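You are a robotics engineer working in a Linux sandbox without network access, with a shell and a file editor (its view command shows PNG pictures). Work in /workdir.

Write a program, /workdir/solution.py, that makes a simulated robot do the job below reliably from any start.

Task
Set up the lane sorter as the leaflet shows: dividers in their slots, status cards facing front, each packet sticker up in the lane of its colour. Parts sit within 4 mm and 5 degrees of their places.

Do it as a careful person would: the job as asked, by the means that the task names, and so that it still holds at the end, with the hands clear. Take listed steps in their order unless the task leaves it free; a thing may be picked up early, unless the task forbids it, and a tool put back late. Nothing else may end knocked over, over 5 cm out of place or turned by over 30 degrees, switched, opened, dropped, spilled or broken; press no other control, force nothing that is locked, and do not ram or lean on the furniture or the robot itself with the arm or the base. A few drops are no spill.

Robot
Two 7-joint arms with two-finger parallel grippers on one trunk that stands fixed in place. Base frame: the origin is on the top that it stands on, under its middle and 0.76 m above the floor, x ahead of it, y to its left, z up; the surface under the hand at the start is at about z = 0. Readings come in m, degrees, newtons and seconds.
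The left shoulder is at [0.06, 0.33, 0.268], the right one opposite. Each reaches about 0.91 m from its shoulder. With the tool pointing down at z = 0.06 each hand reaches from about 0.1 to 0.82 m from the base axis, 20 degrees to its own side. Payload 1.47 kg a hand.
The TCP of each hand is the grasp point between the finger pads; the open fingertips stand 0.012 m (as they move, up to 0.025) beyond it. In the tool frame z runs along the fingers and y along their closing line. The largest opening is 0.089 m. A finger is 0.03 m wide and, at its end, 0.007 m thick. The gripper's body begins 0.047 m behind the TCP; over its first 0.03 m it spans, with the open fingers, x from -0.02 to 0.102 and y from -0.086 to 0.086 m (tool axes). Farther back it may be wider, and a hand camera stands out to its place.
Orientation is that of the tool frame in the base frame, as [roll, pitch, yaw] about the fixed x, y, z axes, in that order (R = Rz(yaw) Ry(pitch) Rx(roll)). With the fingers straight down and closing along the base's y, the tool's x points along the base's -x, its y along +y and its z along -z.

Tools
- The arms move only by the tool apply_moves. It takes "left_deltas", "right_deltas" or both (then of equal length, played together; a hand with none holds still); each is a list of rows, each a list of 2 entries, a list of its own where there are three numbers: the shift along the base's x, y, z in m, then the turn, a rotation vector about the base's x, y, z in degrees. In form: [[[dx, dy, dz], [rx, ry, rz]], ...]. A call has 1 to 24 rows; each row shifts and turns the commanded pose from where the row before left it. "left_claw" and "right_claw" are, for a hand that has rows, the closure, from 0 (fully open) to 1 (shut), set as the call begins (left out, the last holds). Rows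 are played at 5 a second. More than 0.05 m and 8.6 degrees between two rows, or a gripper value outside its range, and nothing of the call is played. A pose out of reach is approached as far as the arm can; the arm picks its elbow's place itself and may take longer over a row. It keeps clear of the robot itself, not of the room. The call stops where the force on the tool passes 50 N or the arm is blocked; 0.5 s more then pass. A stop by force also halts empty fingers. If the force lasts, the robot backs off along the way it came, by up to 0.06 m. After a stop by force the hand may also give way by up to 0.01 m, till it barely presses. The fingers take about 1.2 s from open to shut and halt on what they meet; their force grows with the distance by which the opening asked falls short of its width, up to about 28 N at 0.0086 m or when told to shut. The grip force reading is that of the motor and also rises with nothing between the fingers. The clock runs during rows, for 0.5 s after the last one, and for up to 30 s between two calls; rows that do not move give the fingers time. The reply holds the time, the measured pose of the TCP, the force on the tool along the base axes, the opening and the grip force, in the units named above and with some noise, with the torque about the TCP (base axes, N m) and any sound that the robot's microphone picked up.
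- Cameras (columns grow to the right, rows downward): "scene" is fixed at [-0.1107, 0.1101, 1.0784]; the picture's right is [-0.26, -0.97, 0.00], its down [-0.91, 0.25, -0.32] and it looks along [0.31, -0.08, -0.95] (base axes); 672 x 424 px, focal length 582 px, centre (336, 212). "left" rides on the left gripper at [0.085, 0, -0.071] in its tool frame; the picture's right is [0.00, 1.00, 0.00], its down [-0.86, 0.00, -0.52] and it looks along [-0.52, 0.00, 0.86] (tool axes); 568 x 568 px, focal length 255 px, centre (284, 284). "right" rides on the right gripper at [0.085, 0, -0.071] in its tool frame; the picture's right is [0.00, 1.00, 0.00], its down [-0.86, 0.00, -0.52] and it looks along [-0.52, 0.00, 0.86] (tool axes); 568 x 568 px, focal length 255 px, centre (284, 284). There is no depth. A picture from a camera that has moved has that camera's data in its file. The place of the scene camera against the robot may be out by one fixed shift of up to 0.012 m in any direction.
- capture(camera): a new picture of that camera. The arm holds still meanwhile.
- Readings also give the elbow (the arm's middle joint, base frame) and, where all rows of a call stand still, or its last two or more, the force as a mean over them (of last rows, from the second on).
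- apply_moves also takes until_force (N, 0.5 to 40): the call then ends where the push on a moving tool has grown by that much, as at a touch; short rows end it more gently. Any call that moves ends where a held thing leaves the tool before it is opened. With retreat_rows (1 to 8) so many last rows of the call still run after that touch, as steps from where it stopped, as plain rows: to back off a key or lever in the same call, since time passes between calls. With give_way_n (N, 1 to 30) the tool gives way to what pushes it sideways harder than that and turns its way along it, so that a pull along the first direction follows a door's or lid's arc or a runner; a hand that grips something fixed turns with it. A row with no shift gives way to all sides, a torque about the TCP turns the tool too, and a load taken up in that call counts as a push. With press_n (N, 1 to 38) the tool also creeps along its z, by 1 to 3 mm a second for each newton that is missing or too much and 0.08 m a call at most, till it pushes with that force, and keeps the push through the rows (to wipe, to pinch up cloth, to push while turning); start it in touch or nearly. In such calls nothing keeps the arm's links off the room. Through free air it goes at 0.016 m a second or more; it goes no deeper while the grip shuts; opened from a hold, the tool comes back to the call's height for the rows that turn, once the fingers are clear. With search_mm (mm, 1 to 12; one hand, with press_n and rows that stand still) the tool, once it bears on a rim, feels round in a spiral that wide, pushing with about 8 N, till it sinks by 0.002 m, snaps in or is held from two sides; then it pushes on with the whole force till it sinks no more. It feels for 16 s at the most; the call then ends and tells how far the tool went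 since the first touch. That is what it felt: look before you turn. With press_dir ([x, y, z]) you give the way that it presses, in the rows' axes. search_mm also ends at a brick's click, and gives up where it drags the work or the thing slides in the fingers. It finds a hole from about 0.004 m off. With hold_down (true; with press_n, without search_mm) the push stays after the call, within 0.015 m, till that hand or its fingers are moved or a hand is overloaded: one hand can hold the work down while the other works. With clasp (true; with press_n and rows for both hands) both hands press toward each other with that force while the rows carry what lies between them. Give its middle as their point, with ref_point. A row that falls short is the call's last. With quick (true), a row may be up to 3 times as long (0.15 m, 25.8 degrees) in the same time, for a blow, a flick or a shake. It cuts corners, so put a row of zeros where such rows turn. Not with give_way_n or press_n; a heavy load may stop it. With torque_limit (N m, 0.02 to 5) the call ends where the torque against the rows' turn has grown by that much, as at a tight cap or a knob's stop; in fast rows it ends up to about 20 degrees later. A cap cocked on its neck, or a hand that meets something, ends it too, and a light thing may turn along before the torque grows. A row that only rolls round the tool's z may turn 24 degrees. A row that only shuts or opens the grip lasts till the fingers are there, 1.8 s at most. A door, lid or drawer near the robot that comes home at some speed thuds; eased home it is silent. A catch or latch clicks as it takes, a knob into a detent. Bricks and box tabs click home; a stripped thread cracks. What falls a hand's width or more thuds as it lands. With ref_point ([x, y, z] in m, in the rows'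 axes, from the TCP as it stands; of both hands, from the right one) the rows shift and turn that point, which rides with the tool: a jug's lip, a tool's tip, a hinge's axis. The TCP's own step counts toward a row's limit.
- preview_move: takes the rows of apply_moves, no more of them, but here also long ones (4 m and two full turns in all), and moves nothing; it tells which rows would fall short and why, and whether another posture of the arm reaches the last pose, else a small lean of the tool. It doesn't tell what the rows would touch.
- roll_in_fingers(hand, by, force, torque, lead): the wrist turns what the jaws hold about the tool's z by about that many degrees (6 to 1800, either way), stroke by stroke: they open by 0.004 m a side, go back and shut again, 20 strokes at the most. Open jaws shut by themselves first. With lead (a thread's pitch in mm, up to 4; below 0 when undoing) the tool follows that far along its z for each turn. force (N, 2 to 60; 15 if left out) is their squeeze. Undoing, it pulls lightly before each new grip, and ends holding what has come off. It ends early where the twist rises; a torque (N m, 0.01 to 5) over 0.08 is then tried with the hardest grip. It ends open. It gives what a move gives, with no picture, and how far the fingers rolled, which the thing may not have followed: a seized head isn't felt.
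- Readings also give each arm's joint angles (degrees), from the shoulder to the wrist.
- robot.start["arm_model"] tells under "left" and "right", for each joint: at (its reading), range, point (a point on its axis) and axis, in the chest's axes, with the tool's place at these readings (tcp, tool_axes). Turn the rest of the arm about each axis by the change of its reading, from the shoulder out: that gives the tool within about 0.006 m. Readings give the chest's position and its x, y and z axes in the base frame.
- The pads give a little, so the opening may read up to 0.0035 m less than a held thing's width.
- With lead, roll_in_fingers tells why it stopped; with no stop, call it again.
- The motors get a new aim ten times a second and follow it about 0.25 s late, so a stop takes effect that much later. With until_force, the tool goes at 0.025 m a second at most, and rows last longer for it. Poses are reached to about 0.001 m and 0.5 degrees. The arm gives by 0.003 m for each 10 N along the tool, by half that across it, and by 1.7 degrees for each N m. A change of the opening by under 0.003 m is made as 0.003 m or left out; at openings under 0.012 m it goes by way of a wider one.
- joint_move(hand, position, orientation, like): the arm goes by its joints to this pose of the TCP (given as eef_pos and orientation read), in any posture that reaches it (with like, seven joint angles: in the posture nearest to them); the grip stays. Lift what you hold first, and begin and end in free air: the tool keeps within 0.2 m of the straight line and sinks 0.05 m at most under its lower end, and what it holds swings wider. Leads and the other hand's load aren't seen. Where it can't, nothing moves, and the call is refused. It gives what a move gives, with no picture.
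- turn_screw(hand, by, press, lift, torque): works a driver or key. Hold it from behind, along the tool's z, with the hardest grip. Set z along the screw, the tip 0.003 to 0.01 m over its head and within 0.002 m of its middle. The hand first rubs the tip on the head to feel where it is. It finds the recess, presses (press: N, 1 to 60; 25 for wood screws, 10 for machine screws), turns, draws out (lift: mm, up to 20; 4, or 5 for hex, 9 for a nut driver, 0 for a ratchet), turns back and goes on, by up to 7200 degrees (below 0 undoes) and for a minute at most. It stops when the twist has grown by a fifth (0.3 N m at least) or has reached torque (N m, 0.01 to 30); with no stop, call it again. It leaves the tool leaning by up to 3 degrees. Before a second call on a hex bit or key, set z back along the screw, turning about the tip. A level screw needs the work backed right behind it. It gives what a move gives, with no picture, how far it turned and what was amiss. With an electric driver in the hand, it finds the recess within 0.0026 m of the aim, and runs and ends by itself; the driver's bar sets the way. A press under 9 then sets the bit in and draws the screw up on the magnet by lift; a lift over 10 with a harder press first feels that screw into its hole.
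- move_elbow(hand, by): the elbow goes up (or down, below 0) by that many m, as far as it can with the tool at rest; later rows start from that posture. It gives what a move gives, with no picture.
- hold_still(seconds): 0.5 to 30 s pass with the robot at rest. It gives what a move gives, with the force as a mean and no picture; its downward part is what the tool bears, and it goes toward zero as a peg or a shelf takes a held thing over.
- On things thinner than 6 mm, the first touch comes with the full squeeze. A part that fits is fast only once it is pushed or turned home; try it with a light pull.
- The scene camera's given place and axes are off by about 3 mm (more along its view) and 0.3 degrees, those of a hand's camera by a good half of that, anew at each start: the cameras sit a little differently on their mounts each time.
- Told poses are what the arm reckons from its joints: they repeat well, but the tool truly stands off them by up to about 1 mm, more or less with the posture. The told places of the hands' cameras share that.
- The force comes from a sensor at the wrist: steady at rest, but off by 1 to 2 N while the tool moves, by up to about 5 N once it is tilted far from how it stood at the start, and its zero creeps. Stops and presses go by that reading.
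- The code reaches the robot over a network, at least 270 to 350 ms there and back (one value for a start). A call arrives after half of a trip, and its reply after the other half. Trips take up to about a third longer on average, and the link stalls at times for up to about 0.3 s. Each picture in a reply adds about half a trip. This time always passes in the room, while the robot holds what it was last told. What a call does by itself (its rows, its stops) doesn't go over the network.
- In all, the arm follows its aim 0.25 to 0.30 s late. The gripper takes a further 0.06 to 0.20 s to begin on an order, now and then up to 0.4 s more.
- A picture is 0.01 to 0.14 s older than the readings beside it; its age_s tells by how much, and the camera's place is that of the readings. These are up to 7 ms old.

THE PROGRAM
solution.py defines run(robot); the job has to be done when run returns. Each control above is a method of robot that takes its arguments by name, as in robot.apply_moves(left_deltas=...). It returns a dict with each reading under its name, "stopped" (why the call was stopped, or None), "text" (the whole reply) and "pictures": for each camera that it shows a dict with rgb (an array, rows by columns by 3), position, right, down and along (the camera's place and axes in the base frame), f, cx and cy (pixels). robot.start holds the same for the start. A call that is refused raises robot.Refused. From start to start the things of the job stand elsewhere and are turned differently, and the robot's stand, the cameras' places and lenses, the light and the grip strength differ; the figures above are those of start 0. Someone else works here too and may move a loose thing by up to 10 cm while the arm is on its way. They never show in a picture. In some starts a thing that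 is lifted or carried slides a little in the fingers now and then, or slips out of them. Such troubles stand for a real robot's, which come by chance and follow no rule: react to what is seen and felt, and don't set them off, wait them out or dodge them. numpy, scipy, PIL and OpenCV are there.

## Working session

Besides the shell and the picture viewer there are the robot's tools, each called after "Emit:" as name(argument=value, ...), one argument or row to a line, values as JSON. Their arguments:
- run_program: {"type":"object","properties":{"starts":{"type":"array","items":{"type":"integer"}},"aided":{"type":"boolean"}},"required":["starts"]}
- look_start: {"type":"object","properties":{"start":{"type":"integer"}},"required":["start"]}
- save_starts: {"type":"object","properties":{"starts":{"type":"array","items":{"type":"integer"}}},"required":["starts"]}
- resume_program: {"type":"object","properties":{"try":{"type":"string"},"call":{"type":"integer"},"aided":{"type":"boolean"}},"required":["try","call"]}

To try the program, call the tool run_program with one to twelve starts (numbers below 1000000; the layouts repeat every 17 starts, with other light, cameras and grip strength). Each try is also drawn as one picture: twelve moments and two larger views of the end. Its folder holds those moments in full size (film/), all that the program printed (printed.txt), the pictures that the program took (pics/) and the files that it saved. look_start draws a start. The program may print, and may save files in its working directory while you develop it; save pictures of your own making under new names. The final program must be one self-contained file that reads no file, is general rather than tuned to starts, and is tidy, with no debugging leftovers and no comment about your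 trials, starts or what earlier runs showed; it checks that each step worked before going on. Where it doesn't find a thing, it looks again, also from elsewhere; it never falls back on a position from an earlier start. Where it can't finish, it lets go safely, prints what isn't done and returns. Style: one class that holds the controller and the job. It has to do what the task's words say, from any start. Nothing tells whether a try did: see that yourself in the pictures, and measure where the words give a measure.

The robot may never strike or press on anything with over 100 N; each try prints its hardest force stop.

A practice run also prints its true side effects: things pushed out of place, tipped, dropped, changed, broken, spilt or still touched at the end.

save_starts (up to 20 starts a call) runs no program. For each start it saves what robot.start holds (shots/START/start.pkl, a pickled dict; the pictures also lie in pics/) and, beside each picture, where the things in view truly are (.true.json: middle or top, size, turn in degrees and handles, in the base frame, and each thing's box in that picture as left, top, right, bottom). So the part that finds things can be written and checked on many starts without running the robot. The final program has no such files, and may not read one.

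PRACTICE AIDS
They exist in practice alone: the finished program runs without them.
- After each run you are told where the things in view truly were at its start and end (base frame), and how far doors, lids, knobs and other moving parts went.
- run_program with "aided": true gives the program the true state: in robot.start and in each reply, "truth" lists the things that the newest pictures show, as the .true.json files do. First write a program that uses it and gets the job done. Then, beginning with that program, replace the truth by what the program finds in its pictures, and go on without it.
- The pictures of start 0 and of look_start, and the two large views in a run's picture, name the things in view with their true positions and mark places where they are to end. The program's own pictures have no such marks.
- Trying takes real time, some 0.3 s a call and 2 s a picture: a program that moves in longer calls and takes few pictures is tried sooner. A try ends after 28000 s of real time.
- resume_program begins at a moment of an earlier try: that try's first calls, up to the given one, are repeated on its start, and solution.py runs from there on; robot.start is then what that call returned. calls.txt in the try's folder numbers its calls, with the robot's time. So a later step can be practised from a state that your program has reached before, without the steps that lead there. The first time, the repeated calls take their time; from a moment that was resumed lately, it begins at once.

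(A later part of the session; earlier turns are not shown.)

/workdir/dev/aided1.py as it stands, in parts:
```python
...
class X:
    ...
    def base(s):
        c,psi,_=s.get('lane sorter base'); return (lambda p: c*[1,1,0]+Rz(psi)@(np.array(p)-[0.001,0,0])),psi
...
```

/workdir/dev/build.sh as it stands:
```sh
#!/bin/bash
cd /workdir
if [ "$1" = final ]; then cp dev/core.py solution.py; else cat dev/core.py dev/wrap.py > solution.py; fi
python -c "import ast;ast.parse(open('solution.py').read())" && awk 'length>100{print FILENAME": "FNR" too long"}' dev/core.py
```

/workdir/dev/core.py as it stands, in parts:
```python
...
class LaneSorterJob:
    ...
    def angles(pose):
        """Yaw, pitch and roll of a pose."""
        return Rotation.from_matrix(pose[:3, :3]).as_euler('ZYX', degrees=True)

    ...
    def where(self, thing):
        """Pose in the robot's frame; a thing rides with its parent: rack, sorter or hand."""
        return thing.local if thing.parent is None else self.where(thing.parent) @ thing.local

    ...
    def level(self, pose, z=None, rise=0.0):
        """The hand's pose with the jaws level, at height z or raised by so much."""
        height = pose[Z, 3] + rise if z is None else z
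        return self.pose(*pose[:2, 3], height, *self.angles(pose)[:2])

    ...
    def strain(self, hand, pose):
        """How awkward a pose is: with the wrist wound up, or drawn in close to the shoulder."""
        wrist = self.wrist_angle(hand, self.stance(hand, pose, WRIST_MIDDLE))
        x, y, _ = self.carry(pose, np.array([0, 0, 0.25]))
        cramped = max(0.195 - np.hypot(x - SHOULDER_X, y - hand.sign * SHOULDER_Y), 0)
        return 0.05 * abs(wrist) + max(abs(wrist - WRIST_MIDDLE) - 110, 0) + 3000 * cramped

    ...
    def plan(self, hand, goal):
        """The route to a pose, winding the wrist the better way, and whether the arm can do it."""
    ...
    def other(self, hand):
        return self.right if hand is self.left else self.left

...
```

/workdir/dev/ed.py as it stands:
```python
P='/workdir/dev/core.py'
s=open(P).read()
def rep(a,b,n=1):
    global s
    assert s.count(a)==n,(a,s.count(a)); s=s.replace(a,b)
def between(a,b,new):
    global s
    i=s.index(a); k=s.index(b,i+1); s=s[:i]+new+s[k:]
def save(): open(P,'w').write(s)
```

Emit:
run_program(
  starts=[10,55,52,48],
)

```text
start 10: the simulator could not run this start; take another

start 55: the program ran to its end; ended at 615 s after 443 calls; force stops 0; side effects: none; picture: runs/016_start55/film.png
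truly, at the start (base frame, m): lane sorter base middle [0.259, -0.1, 0.053], turned -81.0 degrees; short lane divider middle [0.381, 0.358, 0.042], turned -91.0 degrees; short lane divider middle [0.38, 0.313, 0.042], turned -91.0 degrees; short lane divider middle [0.38, 0.268, 0.042], turned -91.0 degrees; yellow status card middle [0.353, 0.196, 0.039], turned -91.0 degrees; blue status card middle [0.453, 0.194, 0.039], turned -91.0 degrees; green status card middle [0.303, 0.196, 0.039], turned -91.0 degrees; red status card middle [0.403, 0.195, 0.039], turned -91.0 degrees; yellow-stickered packet middle [0.484, -0.472, 0.024], turned -90.0 degrees; blue-stickered packet middle [0.329, -0.385, 0.02], turned -90.0 degrees; green-stickered packet middle [0.328, -0.471, 0.022], turned -90.0 degrees; red-stickered packet middle [0.485, -0.386, 0.027], turned -90.0 degrees; lane sorter leaflet middle [0.571, -0.093, 0.133], turned -92.0 degrees; divider rack middle [0.38, 0.263, 0.014], turned -91.0 degrees; packet tray middle [0.407, -0.428, 0.007], turned -90.0 degrees; status card middle [0.652, 0.328, 0.033], turned -91.0 degrees
truly, at the end (base frame, m): lane sorter base middle [0.259, -0.1, 0.053], turned -81.0 degrees; short lane divider middle [0.243, -0.006, 0.047], turned -81.0 degrees; short lane divider middle [0.258, -0.1, 0.047], turned -81.0 degrees; short lane divider middle [0.272, -0.194, 0.047], turned -81.0 degrees; yellow status card middle [0.32, 0.054, 0.105], turned -81.0 degrees; blue status card middle [0.334, -0.04, 0.105], turned -81.0 degrees; green status card middle [0.348, -0.134, 0.105], turned -81.0 degrees; red status card middle [0.363, -0.228, 0.105], turned -81.0 degrees; yellow-stickered packet middle [0.236, 0.041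, 0.034], turned -82.0 degrees; blue-stickered packet middle [0.251, -0.053, 0.03], turned -82.0 degrees; green-stickered packet middle [0.264, -0.146, 0.032], turned -82.0 degrees; red-stickered packet middle [0.279, -0.241, 0.037], turned -82.0 degrees; tall carton middle [0.367, 0.695, 0.143], turned -97.0 degrees; status card middle [0.238, -0.635, 0.033], turned -90.0 degrees; in-progress sign stand middle [0.299, -0.635, 0.026], turned -90.0 degrees; status card middle [0.438, -0.635, 0.033], turned -90.0 degrees
Lanes from left to right: yellow, blue, green, red
The lane sorter is set up.

start 52: the program ran to its end; ended at 679 s after 494 calls; force stops 0; side effects: none; picture: runs/016_start52/film.png
truly, at the start (base frame, m): lane sorter base middle [0.241, -0.033, 0.053], turned -101.0 degrees; short lane divider middle [0.257, 0.411, 0.042], turned -89.0 degrees; short lane divider middle [0.258, 0.366, 0.042], turned -89.0 degrees; short lane divider middle [0.258, 0.321, 0.042], turned -89.0 degrees; yellow status card middle [0.234, 0.248, 0.039], turned -89.0 degrees; blue status card middle [0.334, 0.249, 0.039], turned -89.0 degrees; green status card middle [0.184, 0.248, 0.039], turned -89.0 degrees; red status card middle [0.284, 0.249, 0.039], turned -89.0 degrees; yellow-stickered packet middle [0.403, -0.432, 0.024], turned -91.0 degrees; blue-stickered packet middle [0.249, -0.342, 0.02], turned -91.0 degrees; green-stickered packet middle [0.247, -0.428, 0.022], turned -91.0 degrees; red-stickered packet middle [0.405, -0.346, 0.027], turned -91.0 degrees; lane sorter leaflet middle [0.513, -0.041, 0.133], turned -93.0 degrees; divider rack middle [0.258, 0.316, 0.014], turned -89.0 degrees; status card middle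 [0.602, 0.378, 0.033], turned -91.0 degrees; left end divider middle [0.445, 0.494, 0.045], turned -91.0 degrees
truly, at the end (base frame, m): lane sorter base middle [0.241, -0.033, 0.053], turned -101.0 degrees; short lane divider middle [0.26, 0.06, 0.047], turned -101.0 degrees; short lane divider middle [0.241, -0.033, 0.047], turned -101.0 degrees; short lane divider middle [0.222, -0.126, 0.047], turned -101.0 degrees; yellow status card middle [0.351, 0.09, 0.105], turned -100.0 degrees; blue status card middle [0.333, -0.002, 0.105], turned -100.0 degrees; green status card middle [0.315, -0.095, 0.105], turned -100.0 degrees; red status card middle [0.296, -0.189, 0.105], turned -101.0 degrees; yellow-stickered packet middle [0.268, 0.107, 0.034], turned -101.0 degrees; blue-stickered packet middle [0.25, 0.013, 0.03], turned -101.0 degrees; green-stickered packet middle [0.232, -0.08, 0.032], turned -101.0 degrees; red-stickered packet middle [0.214, -0.172, 0.037], turned -101.0 degrees; big yellow-taped carton middle [0.552, 0.747, 0.387], turned -102.0 degrees; tall carton middle [0.317, 0.745, 0.143], turned -97.0 degrees; status card middle [0.388, -0.585, 0.033], turned -90.0 degrees; status card middle [0.188, -0.585, 0.033], turned -90.0 degrees
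Lanes from left to right: yellow, blue, green, red
The yellow card did not come to rest in its seat; lifting it again.
The yellow card did not come to rest in its seat; lifting it again.
The green card did not come to rest in its seat; lifting it again.
The green card did not come to rest in its seat; lifting it again.
The lane sorter is set up.

start 48: the program ran to its end; ended at 662 s after 459 calls; force stops 0; side effects: none; picture: runs/016_start48/film.png
truly, at the start (base frame, m): lane sorter base middle [0.26, -0.043, 0.053], turned 104.0 degrees; short lane divider middle [0.29, 0.405, 0.042], turned -90.0 degrees; short lane divider middle [0.29, 0.36, 0.042], turned -90.0 degrees; short lane divider middle [0.29, 0.315, 0.042], turned -90.0 degrees; yellow status card middle [0.265, 0.242, 0.039], turned -90.0 degrees; blue status card middle [0.365, 0.242, 0.039], turned -90.0 degrees; green status card middle [0.215, 0.242, 0.039], turned -90.0 degrees; red status card middle [0.315, 0.242, 0.039], turned -90.0 degrees; yellow-stickered packet middle [0.458, -0.431, 0.024], turned -89.0 degrees; blue-stickered packet middle [0.301, -0.347, 0.02], turned -89.0 degrees; green-stickered packet middle [0.302, -0.433, 0.022], turned -89.0 degrees; red-stickered packet middle [0.457, -0.345, 0.027], turned -89.0 degrees; lane sorter leaflet middle [0.529, -0.006, 0.133], turned -94.0 degrees; divider rack middle [0.29, 0.31, 0.014], turned -90.0 degrees; status card middle [0.602, 0.378, 0.033], turned -91.0 degrees; left end divider middle [0.445, 0.494, 0.045], turned -91.0 degrees
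truly, at the end (base frame, m): lane sorter base middle [0.26, -0.043, 0.053], turned 104.0 degrees; short lane divider middle [0.286, -0.135, 0.047], turned -76.0 degrees; short lane divider middle [0.261, -0.043, 0.047], turned -76.0 degrees; short lane divider middle [0.237, 0.049, 0.047], turned -76.0 degrees; yellow status card middle [0.214, -0.203, 0.105], turned 104.0 degrees; blue status card middle [0.191, -0.11, 0.105], turned 104.0 degrees; green status card middle [0.167, -0.019, 0.105], turned 104.0 degrees; red status card middle [0.143, 0.073, 0.105], turned 104.0 degrees; yellow-stickered packet middle [0.297, -0.181, 0.034], turned 105.0 degrees; blue-stickered packet middle [0.273, -0.088, 0.03], turned 105.0 degrees; green-stickered packet middle [0.25, 0.004, 0.032], turned 105.0 degrees; red-stickered packet middle [0.227, 0.094, 0.037], turned 105.0 degrees; tall carton middle [0.316, 0.747, 0.143], turned -97.0 degrees; status card middle [0.388, -0.585, 0.033], turned -90.0 degrees; status card middle [0.188, -0.585, 0.033], turned -90.0 degrees; left end divider middle [0.445, 0.494, 0.045], turned -91.0 degrees
Lanes from left to right: yellow, blue, green, red
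The lane sorter is set up.
```

```bash
cd /workdir; ls runs/016_start55 runs/016_start55/film runs/016_start55/pics | head -30; ls runs/016_start55/pics | wc -l; du -sh runs; df -h /workdir | tail -1
```

```text
runs/016_start55:
calls.txt
film
film.png
pics
printed.txt
solution.py

runs/016_start55/film:
00_0s.png
01_25s.png
02_54s.png
03_93s.png
04_124s.png
05_156s.png
06_194s.png
07_243s.png
08_299s.png
09_414s.png
10_513s.png
11_615s.png

runs/016_start55/pics:
000_left.json
000_left.png
000_right.json
000_right.png
000_scene.json
000_scene.png
007_right.json
162
3.7G	runs
/dev/vda        252G  5.1G   77G   7% /
```

View /workdir/runs/016_start48/film.png

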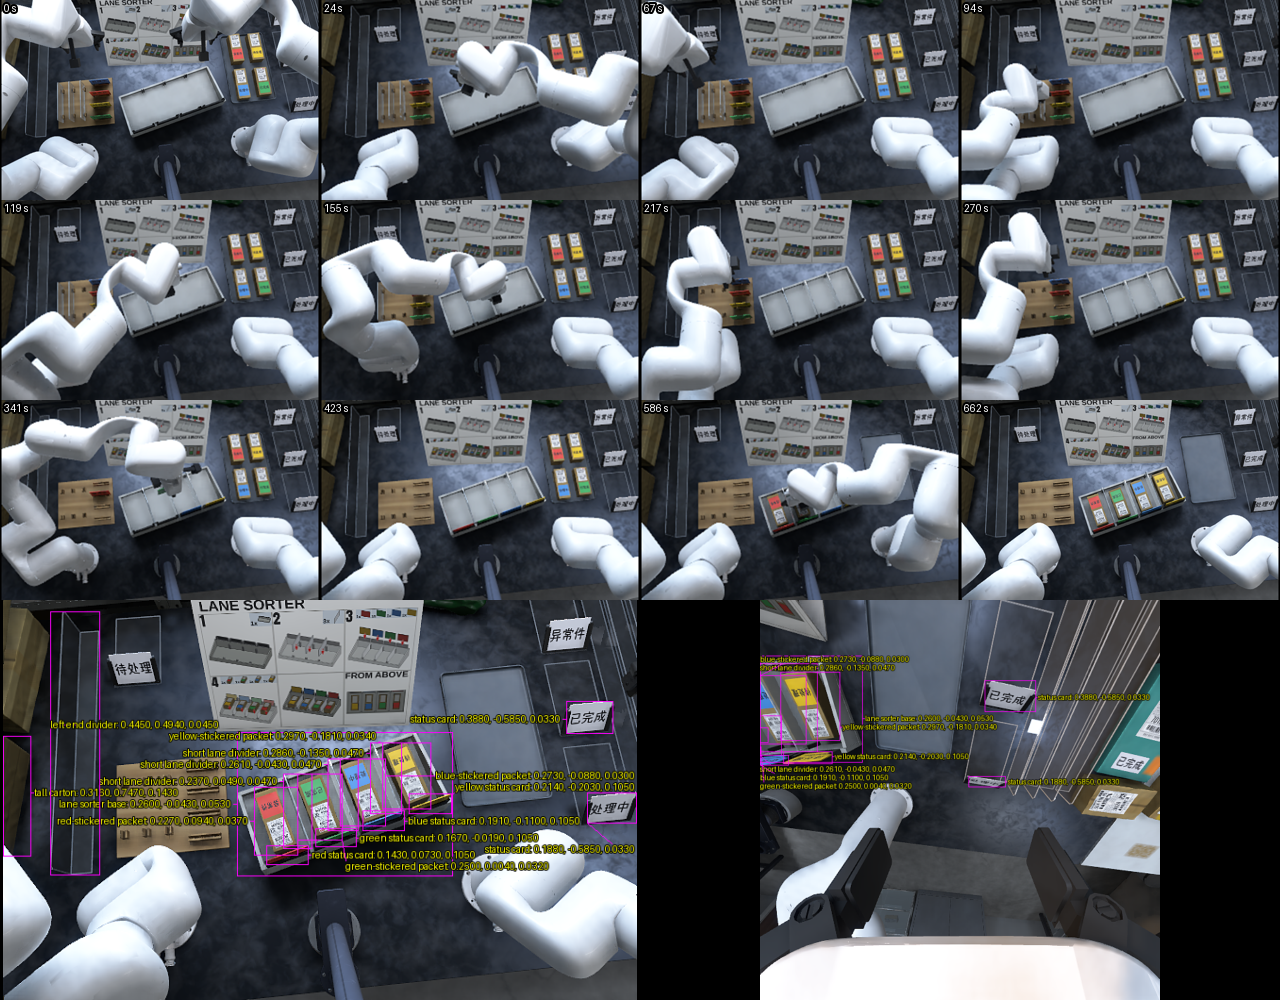

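```bash
cd /workdir/dev; cat > /tmp/e5.py <<'E'
import sys; sys.path.insert(0,'/workdir/dev')
import ed
from ed import *
between("        seats = [part.seat]\n","        part.hand = self.other(hand)",'''        cards_stand = any(card.done for card in self.cards.values())
        choices = []
        for grip in part.grips:
            ends = self.level(self.where(part) @ grip), self.base.local @ part.seat @ grip
            camera_over_cards = cards_stand and grip[X, X] < -0.5
            if not camera_over_cards and (hand.side, id(grip)) not in self.failed_grips:
                oddness = 1500 * abs(grip[X, 3]) + 4 * abs(self.angles(grip)[1])
                choices.append((oddness + sum(self.strain(hand, end) for end in ends), grip, ends))
        for _, grip, ends in sorted(choices, key=lambda choice: choice[0]):
            if all(self.plan(hand, end)[1] for end in ends):
                part.grip = grip
                return
''')
save()
E
python /tmp/e5.py; ./build.sh; cat > /workdir/dev/chk.py <<'E'
"""chk.py: lines 'start bx by byaw  then 11 x (x y z yaw)' in mm; order: 3 dividers, cards y b g r, packets y b g r"""
import sys,numpy as np
for l in sys.stdin:
    v=[float(x) for x in l.split()]
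    if not v: continue
    bx,by,w=v[1:4]; a=np.radians(w+90); R=np.array([[np.cos(a),-np.sin(a)],[np.sin(a),np.cos(a)]]); P=np.array(v[4:]).reshape(11,4)
    q=(P[:,:2]-(bx,by))@R+(1,0); L=(142.5,47.5,-47.5,-142.5)
    d=sorted(range(3),key=lambda i:q[i,1]); q[:3]=q[d]
    G=np.array([(0,y,47) for y in (-95,0,95)]+[(85,y,105) for y in L]+[(0,y,14.5+h/2) for y,h in zip(L,(40,31,35,46))])
    e=np.linalg.norm(np.c_[q,P[:,2]]-G,axis=1); t=np.abs((P[:,3]-w+180)%360-180)
    print(int(v[0]),'worst mm %.1f'%e.max(),'worst deg',t.max())
E
```

```text
(no output)
```

Emit:
run_program(
  starts=[77,64,65,62,72,63,41,69],
  aided=true,
)

```text
start 77: the program ran to its end; ended at 666 s after 460 calls; force stops 0; side effects: none; picture: runs/017_start77/film.png
truly, at the start (base frame, m): lane sorter base middle [0.271, 0.013, 0.053], turned 123.0 degrees; short lane divider middle [0.34, 0.455, 0.042], turned -90.0 degrees; short lane divider middle [0.34, 0.41, 0.042], turned -90.0 degrees; short lane divider middle [0.34, 0.365, 0.042], turned -90.0 degrees; yellow status card middle [0.315, 0.292, 0.039], turned -90.0 degrees; blue status card middle [0.415, 0.292, 0.039], turned -90.0 degrees; green status card middle [0.265, 0.292, 0.039], turned -90.0 degrees; red status card middle [0.365, 0.292, 0.039], turned -90.0 degrees; yellow-stickered packet middle [0.463, -0.357, 0.024], turned -90.0 degrees; blue-stickered packet middle [0.307, -0.271, 0.02], turned -90.0 degrees; green-stickered packet middle [0.307, -0.357, 0.022], turned -90.0 degrees; red-stickered packet middle [0.463, -0.271, 0.027], turned -90.0 degrees; divider rack middle [0.34, 0.36, 0.014], turned -90.0 degrees; lane sorter leaflet middle [0.581, 0.035, 0.133], turned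 -87.0 degrees; packet tray middle [0.385, -0.314, 0.007], turned -90.0 degrees; status card middle [0.652, 0.428, 0.033], turned -91.0 degrees
truly, at the end (base frame, m): lane sorter base middle [0.271, 0.013, 0.053], turned 124.0 degrees; short lane divider middle [0.324, -0.065, 0.047], turned 123.0 degrees; short lane divider middle [0.273, 0.014, 0.047], turned 124.0 degrees; short lane divider middle [0.22, 0.093, 0.047], turned 124.0 degrees; yellow status card middle [0.279, -0.151, 0.105], turned 123.0 degrees; blue status card middle [0.228, -0.072, 0.105], turned 124.0 degrees; green status card middle [0.175, 0.007, 0.105], turned 123.0 degrees; red status card middle [0.123, 0.086, 0.105], turned 123.0 degrees; yellow-stickered packet middle [0.351, -0.104, 0.034], turned 123.0 degrees; blue-stickered packet middle [0.299, -0.025, 0.03], turned 124.0 degrees; green-stickered packet middle [0.247, 0.054, 0.032], turned 124.0 degrees; red-stickered packet middle [0.195, 0.134, 0.037], turned 124.0 degrees; status card middle [0.238, -0.535, 0.033], turned -90.0 degrees; in-progress sign stand middle [0.299, -0.535, 0.026], turned -90.0 degrees; status card middle [0.438, -0.535, 0.033], turned -90.0 degrees; tall carton middle [0.367, 0.795, 0.143], turned -97.0 degrees
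Lanes from left to right: yellow, blue, green, red
The yellow card did not come to rest in its seat; lifting it again.
The lane sorter is set up.

start 64: the program ran to its end; ended at 771 s after 570 calls; force stops 0; side effects: none; picture: runs/017_start64/film.png
truly, at the start (base frame, m): lane sorter base middle [0.199, 0.01, 0.053], turned 99.0 degrees; short lane divider middle [0.34, 0.455, 0.042], turned -90.0 degrees; short lane divider middle [0.34, 0.41, 0.042], turned -90.0 degrees; short lane divider middle [0.34, 0.365, 0.042], turned -90.0 degrees; yellow status card middle [0.315, 0.292, 0.039], turned -90.0 degrees; blue status card middle [0.415, 0.292, 0.039], turned -90.0 degrees; green status card middle [0.265, 0.292, 0.039], turned -90.0 degrees; red status card middle [0.365, 0.292, 0.039], turned -90.0 degrees; yellow-stickered packet middle [0.442, -0.385, 0.024], turned -91.0 degrees; blue-stickered packet middle [0.287, -0.298, 0.02], turned -91.0 degrees; green-stickered packet middle [0.286, -0.383, 0.022], turned -91.0 degrees; red-stickered packet middle [0.443, -0.299, 0.027], turned -91.0 degrees; lane sorter leaflet middle [0.513, 0.001, 0.133], turned -101.0 degrees; divider rack middle [0.34, 0.36, 0.014], turned -90.0 degrees; left end divider middle [0.495, 0.544, 0.045], turned -91.0 degrees; status card middle [0.652, 0.429, 0.033], turned -91.0 degrees
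truly, at the end (base frame, m): lane sorter base middle [0.198, 0.01, 0.053], turned 99.0 degrees; short lane divider middle [0.215, -0.083, 0.047], turned 99.0 degrees; short lane divider middle [0.2, 0.01, 0.047], turned 99.0 degrees; short lane divider middle [0.185, 0.104, 0.047], turned 99.0 degrees; yellow status card middle [0.138, -0.144, 0.105], turned 99.0 degrees; blue status card middle [0.123, -0.05, 0.105], turned 99.0 degrees; green status card middle [0.109, 0.044, 0.105], turned 99.0 degrees; red status card middle [0.093, 0.137, 0.105], turned 99.0 degrees; yellow-stickered packet middle [0.223, -0.13, 0.034], turned 99.0 degrees; blue-stickered packet middle [0.209, -0.037, 0.03], turned 99.0 degrees; green-stickered packet middle [0.193, 0.058, 0.032], turned 99.0 degrees; red-stickered packet middle [0.179, 0.152, 0.037], turned 99.0 degrees; status card middle [0.238, -0.535, 0.033], turned -90.0 degrees; in-progress sign stand middle [0.299, -0.535, 0.026], turned -90.0 degrees; status card middle [0.438, -0.535, 0.033], turned -90.0 degrees; tall carton middle [0.367, 0.795, 0.143], turned -97.0 degrees
Lanes from left to right: yellow, blue, green, red
The divider 2: it slipped out of the fingers.
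The yellow card: the hand did not get where it should.
The green packet: it slipped out of the fingers.
The lane sorter is set up.

start 65: the program ran to its end; ended at 656 s after 468 calls; force stops 0; side effects: none; picture: runs/017_start65/film.png
truly, at the start (base frame, m): lane sorter base middle [0.26, -0.043, 0.053], turned 104.0 degrees; short lane divider middle [0.29, 0.405, 0.042], turned -90.0 degrees; short lane divider middle [0.29, 0.36, 0.042], turned -90.0 degrees; short lane divider middle [0.29, 0.315, 0.042], turned -90.0 degrees; yellow status card middle [0.265, 0.242, 0.039], turned -90.0 degrees; blue status card middle [0.365, 0.242, 0.039], turned -90.0 degrees; green status card middle [0.215, 0.242, 0.039], turned -90.0 degrees; red status card middle [0.315, 0.242, 0.039], turned -90.0 degrees; yellow-stickered packet middle [0.458, -0.431, 0.024], turned -89.0 degrees; blue-stickered packet middle [0.301, -0.347, 0.02], turned -89.0 degrees; green-stickered packet middle [0.302, -0.433, 0.022], turned -89.0 degrees; red-stickered packet middle [0.457, -0.345, 0.027], turned -89.0 degrees; lane sorter leaflet middle [0.529, -0.006, 0.133], turned -94.0 degrees; divider rack middle [0.29, 0.31, 0.014], turned -90.0 degrees; status card middle [0.602, 0.378, 0.033], turned -91.0 degrees; left end divider middle [0.445, 0.494, 0.045], turned -91.0 degrees
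truly, at the end (base frame, m): lane sorter base middle [0.26, -0.043, 0.053], turned 104.0 degrees; short lane divider middle [0.285, -0.135, 0.047], turned 104.0 degrees; short lane divider middle [0.261, -0.043, 0.047], turned 105.0 degrees; short lane divider middle [0.237, 0.049, 0.047], turned 104.0 degrees; yellow status card middle [0.214, -0.203, 0.105], turned 104.0 degrees; blue status card middle [0.191, -0.111, 0.105], turned 105.0 degrees; green status card middle [0.167, -0.018, 0.105], turned 104.0 degrees; red status card middle [0.143, 0.075, 0.105], turned 104.0 degrees; yellow-stickered packet middle [0.297, -0.18, 0.034], turned 104.0 degrees; blue-stickered packet middle [0.273, -0.088, 0.03], turned 104.0 degrees; green-stickered packet middle [0.249, 0.003, 0.032], turned 104.0 degrees; red-stickered packet middle [0.226, 0.096, 0.037], turned 104.0 degrees; tall carton middle [0.317, 0.746, 0.143], turned -97.0 degrees; status card middle [0.388, -0.585, 0.033], turned -90.0 degrees; status card middle [0.188, -0.585, 0.033], turned -90.0 degrees; left end divider middle [0.445, 0.494, 0.045], turned -91.0 degrees
Lanes from left to right: yellow, blue, green, red
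The yellow card did not come to rest in its seat; lifting it again.
The lane sorter is set up.

start 62: the program ran to its end; ended at 655 s after 484 calls; force stops 0; side effects: none; picture: runs/017_start62/film.png
truly, at the start (base frame, m): lane sorter base middle [0.232, -0.04, 0.053], turned -63.0 degrees; short lane divider middle [0.29, 0.405, 0.042], turned -90.0 degrees; short lane divider middle [0.29, 0.36, 0.042], turned -90.0 degrees; short lane divider middle [0.29, 0.315, 0.042], turned -90.0 degrees; yellow status card middle [0.265, 0.242, 0.039], turned -90.0 degrees; blue status card middle [0.365, 0.242, 0.039], turned -90.0 degrees; green status card middle [0.215, 0.242, 0.039], turned -90.0 degrees; red status card middle [0.315, 0.242, 0.039], turned -90.0 degrees; yellow-stickered packet middle [0.39, -0.432, 0.024], turned -94.0 degrees; blue-stickered packet middle [0.241, -0.335, 0.02], turned -94.0 degrees; green-stickered packet middle [0.235, -0.42, 0.022], turned -94.0 degrees; red-stickered packet middle [0.397, -0.346, 0.027], turned -94.0 degrees; lane sorter leaflet middle [0.531, -0.023, 0.133], turned -88.0 degrees; divider rack middle [0.29, 0.31, 0.014], turned -90.0 degrees; status card middle [0.602, 0.378, 0.033], turned -91.0 degrees; left end divider middle [0.445, 0.494, 0.045], turned -91.0 degrees
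truly, at the end (base frame, m): lane sorter base middle [0.232, -0.04, 0.053], turned -63.0 degrees; short lane divider middle [0.188, 0.044, 0.047], turned -63.0 degrees; short lane divider middle [0.231, -0.04, 0.047], turned -63.0 degrees; short lane divider middle [0.274, -0.125, 0.047], turned -63.0 degrees; yellow status card middle [0.242, 0.126, 0.105], turned -63.0 degrees; blue status card middle [0.285, 0.04, 0.105], turned -63.0 degrees; green status card middle [0.328, -0.044, 0.105], turned -63.0 degrees; red status card middle [0.372, -0.129, 0.105], turned -63.0 degrees; yellow-stickered packet middle [0.166, 0.089, 0.034], turned -62.0 degrees; blue-stickered packet middle [0.21, 0.004, 0.03], turned -63.0 degrees; green-stickered packet middle [0.252, -0.08, 0.032], turned -63.0 degrees; red-stickered packet middle [0.295, -0.166, 0.037], turned -63.0 degrees; tall carton middle [0.317, 0.745, 0.143], turned -97.0 degrees; status card middle [0.388, -0.585, 0.033], turned -90.0 degrees; status card middle [0.188, -0.585, 0.033], turned -90.0 degrees; left end divider middle [0.445, 0.494, 0.045], turned -91.0 degrees
Lanes from left to right: yellow, blue, green, red
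The red card: it slipped out of the fingers.
The lane sorter is set up.

start 72: the program ran to its end; ended at 361 s after 240 calls; force stops 0; side effects: none; picture: runs/017_start72/film.png
truly, at the start (base frame, m): lane sorter base middle [0.259, -0.1, 0.053], turned -81.0 degrees; short lane divider middle [0.381, 0.358, 0.042], turned -91.0 degrees; short lane divider middle [0.38, 0.313, 0.042], turned -91.0 degrees; short lane divider middle [0.38, 0.268, 0.042], turned -91.0 degrees; yellow status card middle [0.353, 0.196, 0.039], turned -91.0 degrees; blue status card middle [0.453, 0.194, 0.039], turned -91.0 degrees; green status card middle [0.303, 0.196, 0.039], turned -91.0 degrees; red status card middle [0.403, 0.195, 0.039], turned -91.0 degrees; yellow-stickered packet middle [0.484, -0.472, 0.024], turned -90.0 degrees; blue-stickered packet middle [0.329, -0.385, 0.02], turned -90.0 degrees; green-stickered packet middle [0.328, -0.471, 0.022], turned -90.0 degrees; red-stickered packet middle [0.485, -0.386, 0.027], turned -90.0 degrees; divider rack middle [0.38, 0.263, 0.014], turned -91.0 degrees; lane sorter leaflet middle [0.571, -0.093, 0.133], turned -92.0 degrees; status card middle [0.652, 0.328, 0.033], turned -91.0 degrees; packet tray middle [0.407, -0.428, 0.007], turned -90.0 degrees
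truly, at the end (base frame, m): lane sorter base middle [0.259, -0.1, 0.053], turned -81.0 degrees; short lane divider middle [0.381, 0.358, 0.042], turned -91.0 degrees; short lane divider middle [0.262, -0.072, 0.016], turned 179.0 degrees; short lane divider middle [0.271, -0.194, 0.047], turned -81.0 degrees; yellow status card middle [0.353, 0.196, 0.039], turned -91.0 degrees; blue status card middle [0.453, 0.194, 0.039], turned -91.0 degrees; green status card middle [0.303, 0.197, 0.039], turned -91.0 degrees; red status card middle [0.403, 0.195, 0.039], turned -91.0 degrees; yellow-stickered packet middle [0.484, -0.472, 0.024], turned -90.0 degrees; blue-stickered packet middle [0.329, -0.385, 0.02], turned -90.0 degrees; green-stickered packet middle [0.328, -0.471, 0.022], turned -90.0 degrees; red-stickered packet middle [0.485, -0.386, 0.027], turned -90.0 degrees; tall carton middle [0.367, 0.695, 0.143], turned -97.0 degrees; status card middle [0.238, -0.635, 0.033], turned -90.0 degrees; in-progress sign stand middle [0.299, -0.635, 0.026], turned -90.0 degrees; status card middle [0.438, -0.635, 0.033], turned -90.0 degrees
Lanes from left to right: yellow, blue, green, red
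The divider 2: it slipped out of the fingers.
The divider 2: it is neither in the rack nor in its seat.
The divider 2: it is neither in the rack nor in its seat.
The divider 2: it is neither in the rack nor in its seat.
The divider 2: it is neither in the rack nor in its seat.
The divider 2: it is neither in the rack nor in its seat.
The divider 2: it is neither in the rack nor in its seat.
The divider 2: it is neither in the rack nor in its seat.
Stopped: the divider 2 will not go to its seat.
Not done: divider 2, divider 3, yellow card, blue card, green card, red card, red packet, yellow packet, green packet, blue packet

start 63: the program ran to its end; ended at 581 s after 444 calls; force stops 0; side effects: none; picture: runs/017_start63/film.png
truly, at the start (base frame, m): lane sorter base middle [0.276, -0.091, 0.053], turned -98.0 degrees; short lane divider middle [0.34, 0.355, 0.042], turned -90.0 degrees; short lane divider middle [0.34, 0.31, 0.042], turned -90.0 degrees; short lane divider middle [0.34, 0.265, 0.042], turned -90.0 degrees; yellow status card middle [0.315, 0.192, 0.039], turned -90.0 degrees; blue status card middle [0.415, 0.192, 0.039], turned -90.0 degrees; green status card middle [0.265, 0.192, 0.039], turned -90.0 degrees; red status card middle [0.365, 0.192, 0.039], turned -90.0 degrees; yellow-stickered packet middle [0.41, -0.483, 0.024], turned -97.0 degrees; blue-stickered packet middle [0.266, -0.378, 0.02], turned -97.0 degrees; green-stickered packet middle [0.255, -0.463, 0.022], turned -97.0 degrees; red-stickered packet middle [0.421, -0.398, 0.027], turned -97.0 degrees; lane sorter leaflet middle [0.58, -0.069, 0.133], turned -92.0 degrees; divider rack middle [0.34, 0.26, 0.014], turned -90.0 degrees;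 packet tray middle [0.338, -0.43, 0.007], turned -97.0 degrees; status card middle [0.652, 0.328, 0.033], turned -91.0 degrees
truly, at the end (base frame, m): lane sorter base middle [0.276, -0.091, 0.053], turned -98.0 degrees; short lane divider middle [0.288, 0.003, 0.047], turned -98.0 degrees; short lane divider middle [0.276, -0.091, 0.047], turned -98.0 degrees; short lane divider middle [0.261, -0.185, 0.047], turned -98.0 degrees; yellow status card middle [0.38, 0.037, 0.105], turned -98.0 degrees; blue status card middle [0.367, -0.056, 0.105], turned -98.0 degrees; green status card middle [0.352, -0.151, 0.105], turned -98.0 degrees; red status card middle [0.339, -0.244, 0.105], turned -98.0 degrees; yellow-stickered packet middle [0.295, 0.05, 0.034], turned -98.0 degrees; blue-stickered packet middle [0.282, -0.044, 0.03], turned -98.0 degrees; green-stickered packet middle [0.269, -0.138, 0.032], turned -98.0 degrees; red-stickered packet middle [0.253, -0.232, 0.037], turned -98.0 degrees; tall carton middle [0.367, 0.695, 0.143], turned -97.0 degrees; status card middle [0.238, -0.635, 0.033], turned -90.0 degrees; packet tray middle [0.338, -0.43, 0.007], turned -97.0 degrees; in-progress sign stand middle [0.299, -0.635, 0.026], turned -90.0 degrees
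Lanes from left to right: yellow, blue, green, red
The lane sorter is set up.

start 41: the program ran to its end; ended at 344 s after 210 calls; force stops 0; side effects: none; picture: runs/017_start41/film.png
truly, at the start (base frame, m): lane sorter base middle [0.364, -0.039, 0.053], turned -95.0 degrees; short lane divider middle [0.34, 0.405, 0.042], turned -90.0 degrees; short lane divider middle [0.34, 0.36, 0.042], turned -90.0 degrees; short lane divider middle [0.34, 0.315, 0.042], turned -90.0 degrees; yellow status card middle [0.315, 0.242, 0.039], turned -90.0 degrees; blue status card middle [0.415, 0.242, 0.039], turned -90.0 degrees; green status card middle [0.265, 0.242, 0.039], turned -90.0 degrees; red status card middle [0.365, 0.242, 0.039], turned -90.0 degrees; yellow-stickered packet middle [0.428, -0.419, 0.024], turned -81.0 degrees; blue-stickered packet middle [0.261, -0.357, 0.02], turned -81.0 degrees; green-stickered packet middle [0.274, -0.442, 0.022], turned -81.0 degrees; red-stickered packet middle [0.415, -0.333, 0.027], turned -81.0 degrees; lane sorter leaflet middle [0.581, -0.03, 0.133], turned -90.0 degrees; divider rack middle [0.34, 0.31, 0.014], turned -90.0 degrees; packet tray middle [0.345, -0.388, 0.007], turned -81.0 degrees
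truly, at the end (base frame, m): lane sorter base middle [0.364, -0.039, 0.053], turned -95.0 degrees; short lane divider middle [0.34, 0.405, 0.042], turned -90.0 degrees; short lane divider middle [0.34, 0.36, 0.042], turned -90.0 degrees; short lane divider middle [0.359, -0.008, 0.029], turned -170.0 degrees; yellow status card middle [0.315, 0.242, 0.039], turned -90.0 degrees; blue status card middle [0.415, 0.242, 0.039], turned -90.0 degrees; green status card middle [0.265, 0.242, 0.039], turned -90.0 degrees; red status card middle [0.365, 0.242, 0.039], turned -90.0 degrees; yellow-stickered packet middle [0.428, -0.419, 0.024], turned -81.0 degrees; blue-stickered packet middle [0.261, -0.357, 0.02], turned -81.0 degrees; green-stickered packet middle [0.274, -0.442, 0.022], turned -81.0 degrees; red-stickered packet middle [0.415, -0.333, 0.027], turned -81.0 degrees; tall carton middle [0.367, 0.745, 0.143], turned -97.0 degrees; status card middle [0.238, -0.585, 0.033], turned -90.0 degrees; big yellow-taped carton middle [0.602, 0.747, 0.387], turned -102.0 degrees; in-progress sign stand middle [0.299, -0.585, 0.026], turned -90.0 degrees
Lanes from left to right: yellow, blue, green, red
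The divider 1: it slipped out of the fingers.
The divider 1: it is neither in the rack nor in its seat.
The divider 1: it is neither in the rack nor in its seat.
The divider 1: it is neither in the rack nor in its seat.
The divider 1: it is neither in the rack nor in its seat.
The divider 1: it is neither in the rack nor in its seat.
The divider 1: it is neither in the rack nor in its seat.
The divider 1: it is neither in the rack nor in its seat.
Stopped: the divider 1 will not go to its seat.
Not done: divider 1, divider 2, divider 3, yellow card, blue card, green card, red card, red packet, yellow packet, green packet, blue packet

start 69: the program ran to its end; ended at 612 s after 465 calls; force stops 0; side effects: none; picture: runs/017_start69/film.png
truly, at the start (base frame, m): lane sorter base middle [0.241, -0.033, 0.053], turned -101.0 degrees; short lane divider middle [0.257, 0.411, 0.042], turned -89.0 degrees; short lane divider middle [0.257, 0.366, 0.042], turned -89.0 degrees; short lane divider middle [0.258, 0.321, 0.042], turned -89.0 degrees; yellow status card middle [0.234, 0.248, 0.039], turned -89.0 degrees; blue status card middle [0.334, 0.249, 0.039], turned -89.0 degrees; green status card middle [0.184, 0.248, 0.039], turned -89.0 degrees; red status card middle [0.284, 0.249, 0.039], turned -89.0 degrees; yellow-stickered packet middle [0.403, -0.431, 0.024], turned -91.0 degrees; blue-stickered packet middle [0.25, -0.342, 0.02], turned -91.0 degrees; green-stickered packet middle [0.248, -0.428, 0.022], turned -91.0 degrees; red-stickered packet middle [0.406, -0.346, 0.027], turned -91.0 degrees; lane sorter leaflet middle [0.513, -0.041, 0.133], turned -93.0 degrees; status card middle [0.602, 0.379, 0.033], turned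 -91.0 degrees; left end divider middle [0.445, 0.494, 0.045], turned -91.0 degrees; divider rack middle [0.258, 0.316, 0.014], turned -89.0 degrees
truly, at the end (base frame, m): lane sorter base middle [0.241, -0.033, 0.053], turned -101.0 degrees; short lane divider middle [0.259, 0.06, 0.047], turned -101.0 degrees; short lane divider middle [0.24, -0.033, 0.047], turned -101.0 degrees; short lane divider middle [0.222, -0.126, 0.047], turned -101.0 degrees; yellow status card middle [0.351, 0.091, 0.105], turned -101.0 degrees; blue status card middle [0.333, -0.002, 0.105], turned -101.0 degrees; green status card middle [0.315, -0.095, 0.105], turned -100.0 degrees; red status card middle [0.296, -0.188, 0.105], turned -101.0 degrees; yellow-stickered packet middle [0.268, 0.107, 0.034], turned -101.0 degrees; blue-stickered packet middle [0.249, 0.014, 0.03], turned -101.0 degrees; green-stickered packet middle [0.231, -0.078, 0.032], turned -101.0 degrees; red-stickered packet middle [0.213, -0.172, 0.037], turned -101.0 degrees; big yellow-taped carton middle [0.552, 0.747, 0.387], turned -102.0 degrees; tall carton middle [0.317, 0.745, 0.143], turned -97.0 degrees; status card middle [0.388, -0.585, 0.033], turned -90.0 degrees; status card middle [0.188, -0.585, 0.033], turned -90.0 degrees
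Lanes from left to right: yellow, blue, green, red
The lane sorter is set up.
```

```bash
cd /workdir; ls; ls dev; wc -l dev/core.py; ls runs 2>/dev/null | tail -30
```

```text
dev
pics
runs
shots
solution.py
start0
view
aided1.py
ba.pkl
ba_base.py
ba_views.pkl
build.sh
chk.py
core.py
core_v1.py
ed.py
explib.py
geo.py
hold.py
l2.sh
leaf.py
lg.sh
mont.py
moves.py
off.py
prn.py
rel.py
rp.py
show.py
sum.py
tri.py
virt.py
wrap.py
1094 dev/core.py
013_start20
013_start23
013_start34
013_start43
013_start47
014_start18
014_start21
014_start28
014_start29
014_start31
014_start60
015_start22
015_start24
015_start25
015_start32
015_start33
015_start35
015_start38
015_start46
016_start48
016_start52
016_start55
017_start41
017_start62
017_start63
017_start64
017_start65
017_start69
017_start72
017_start77
```

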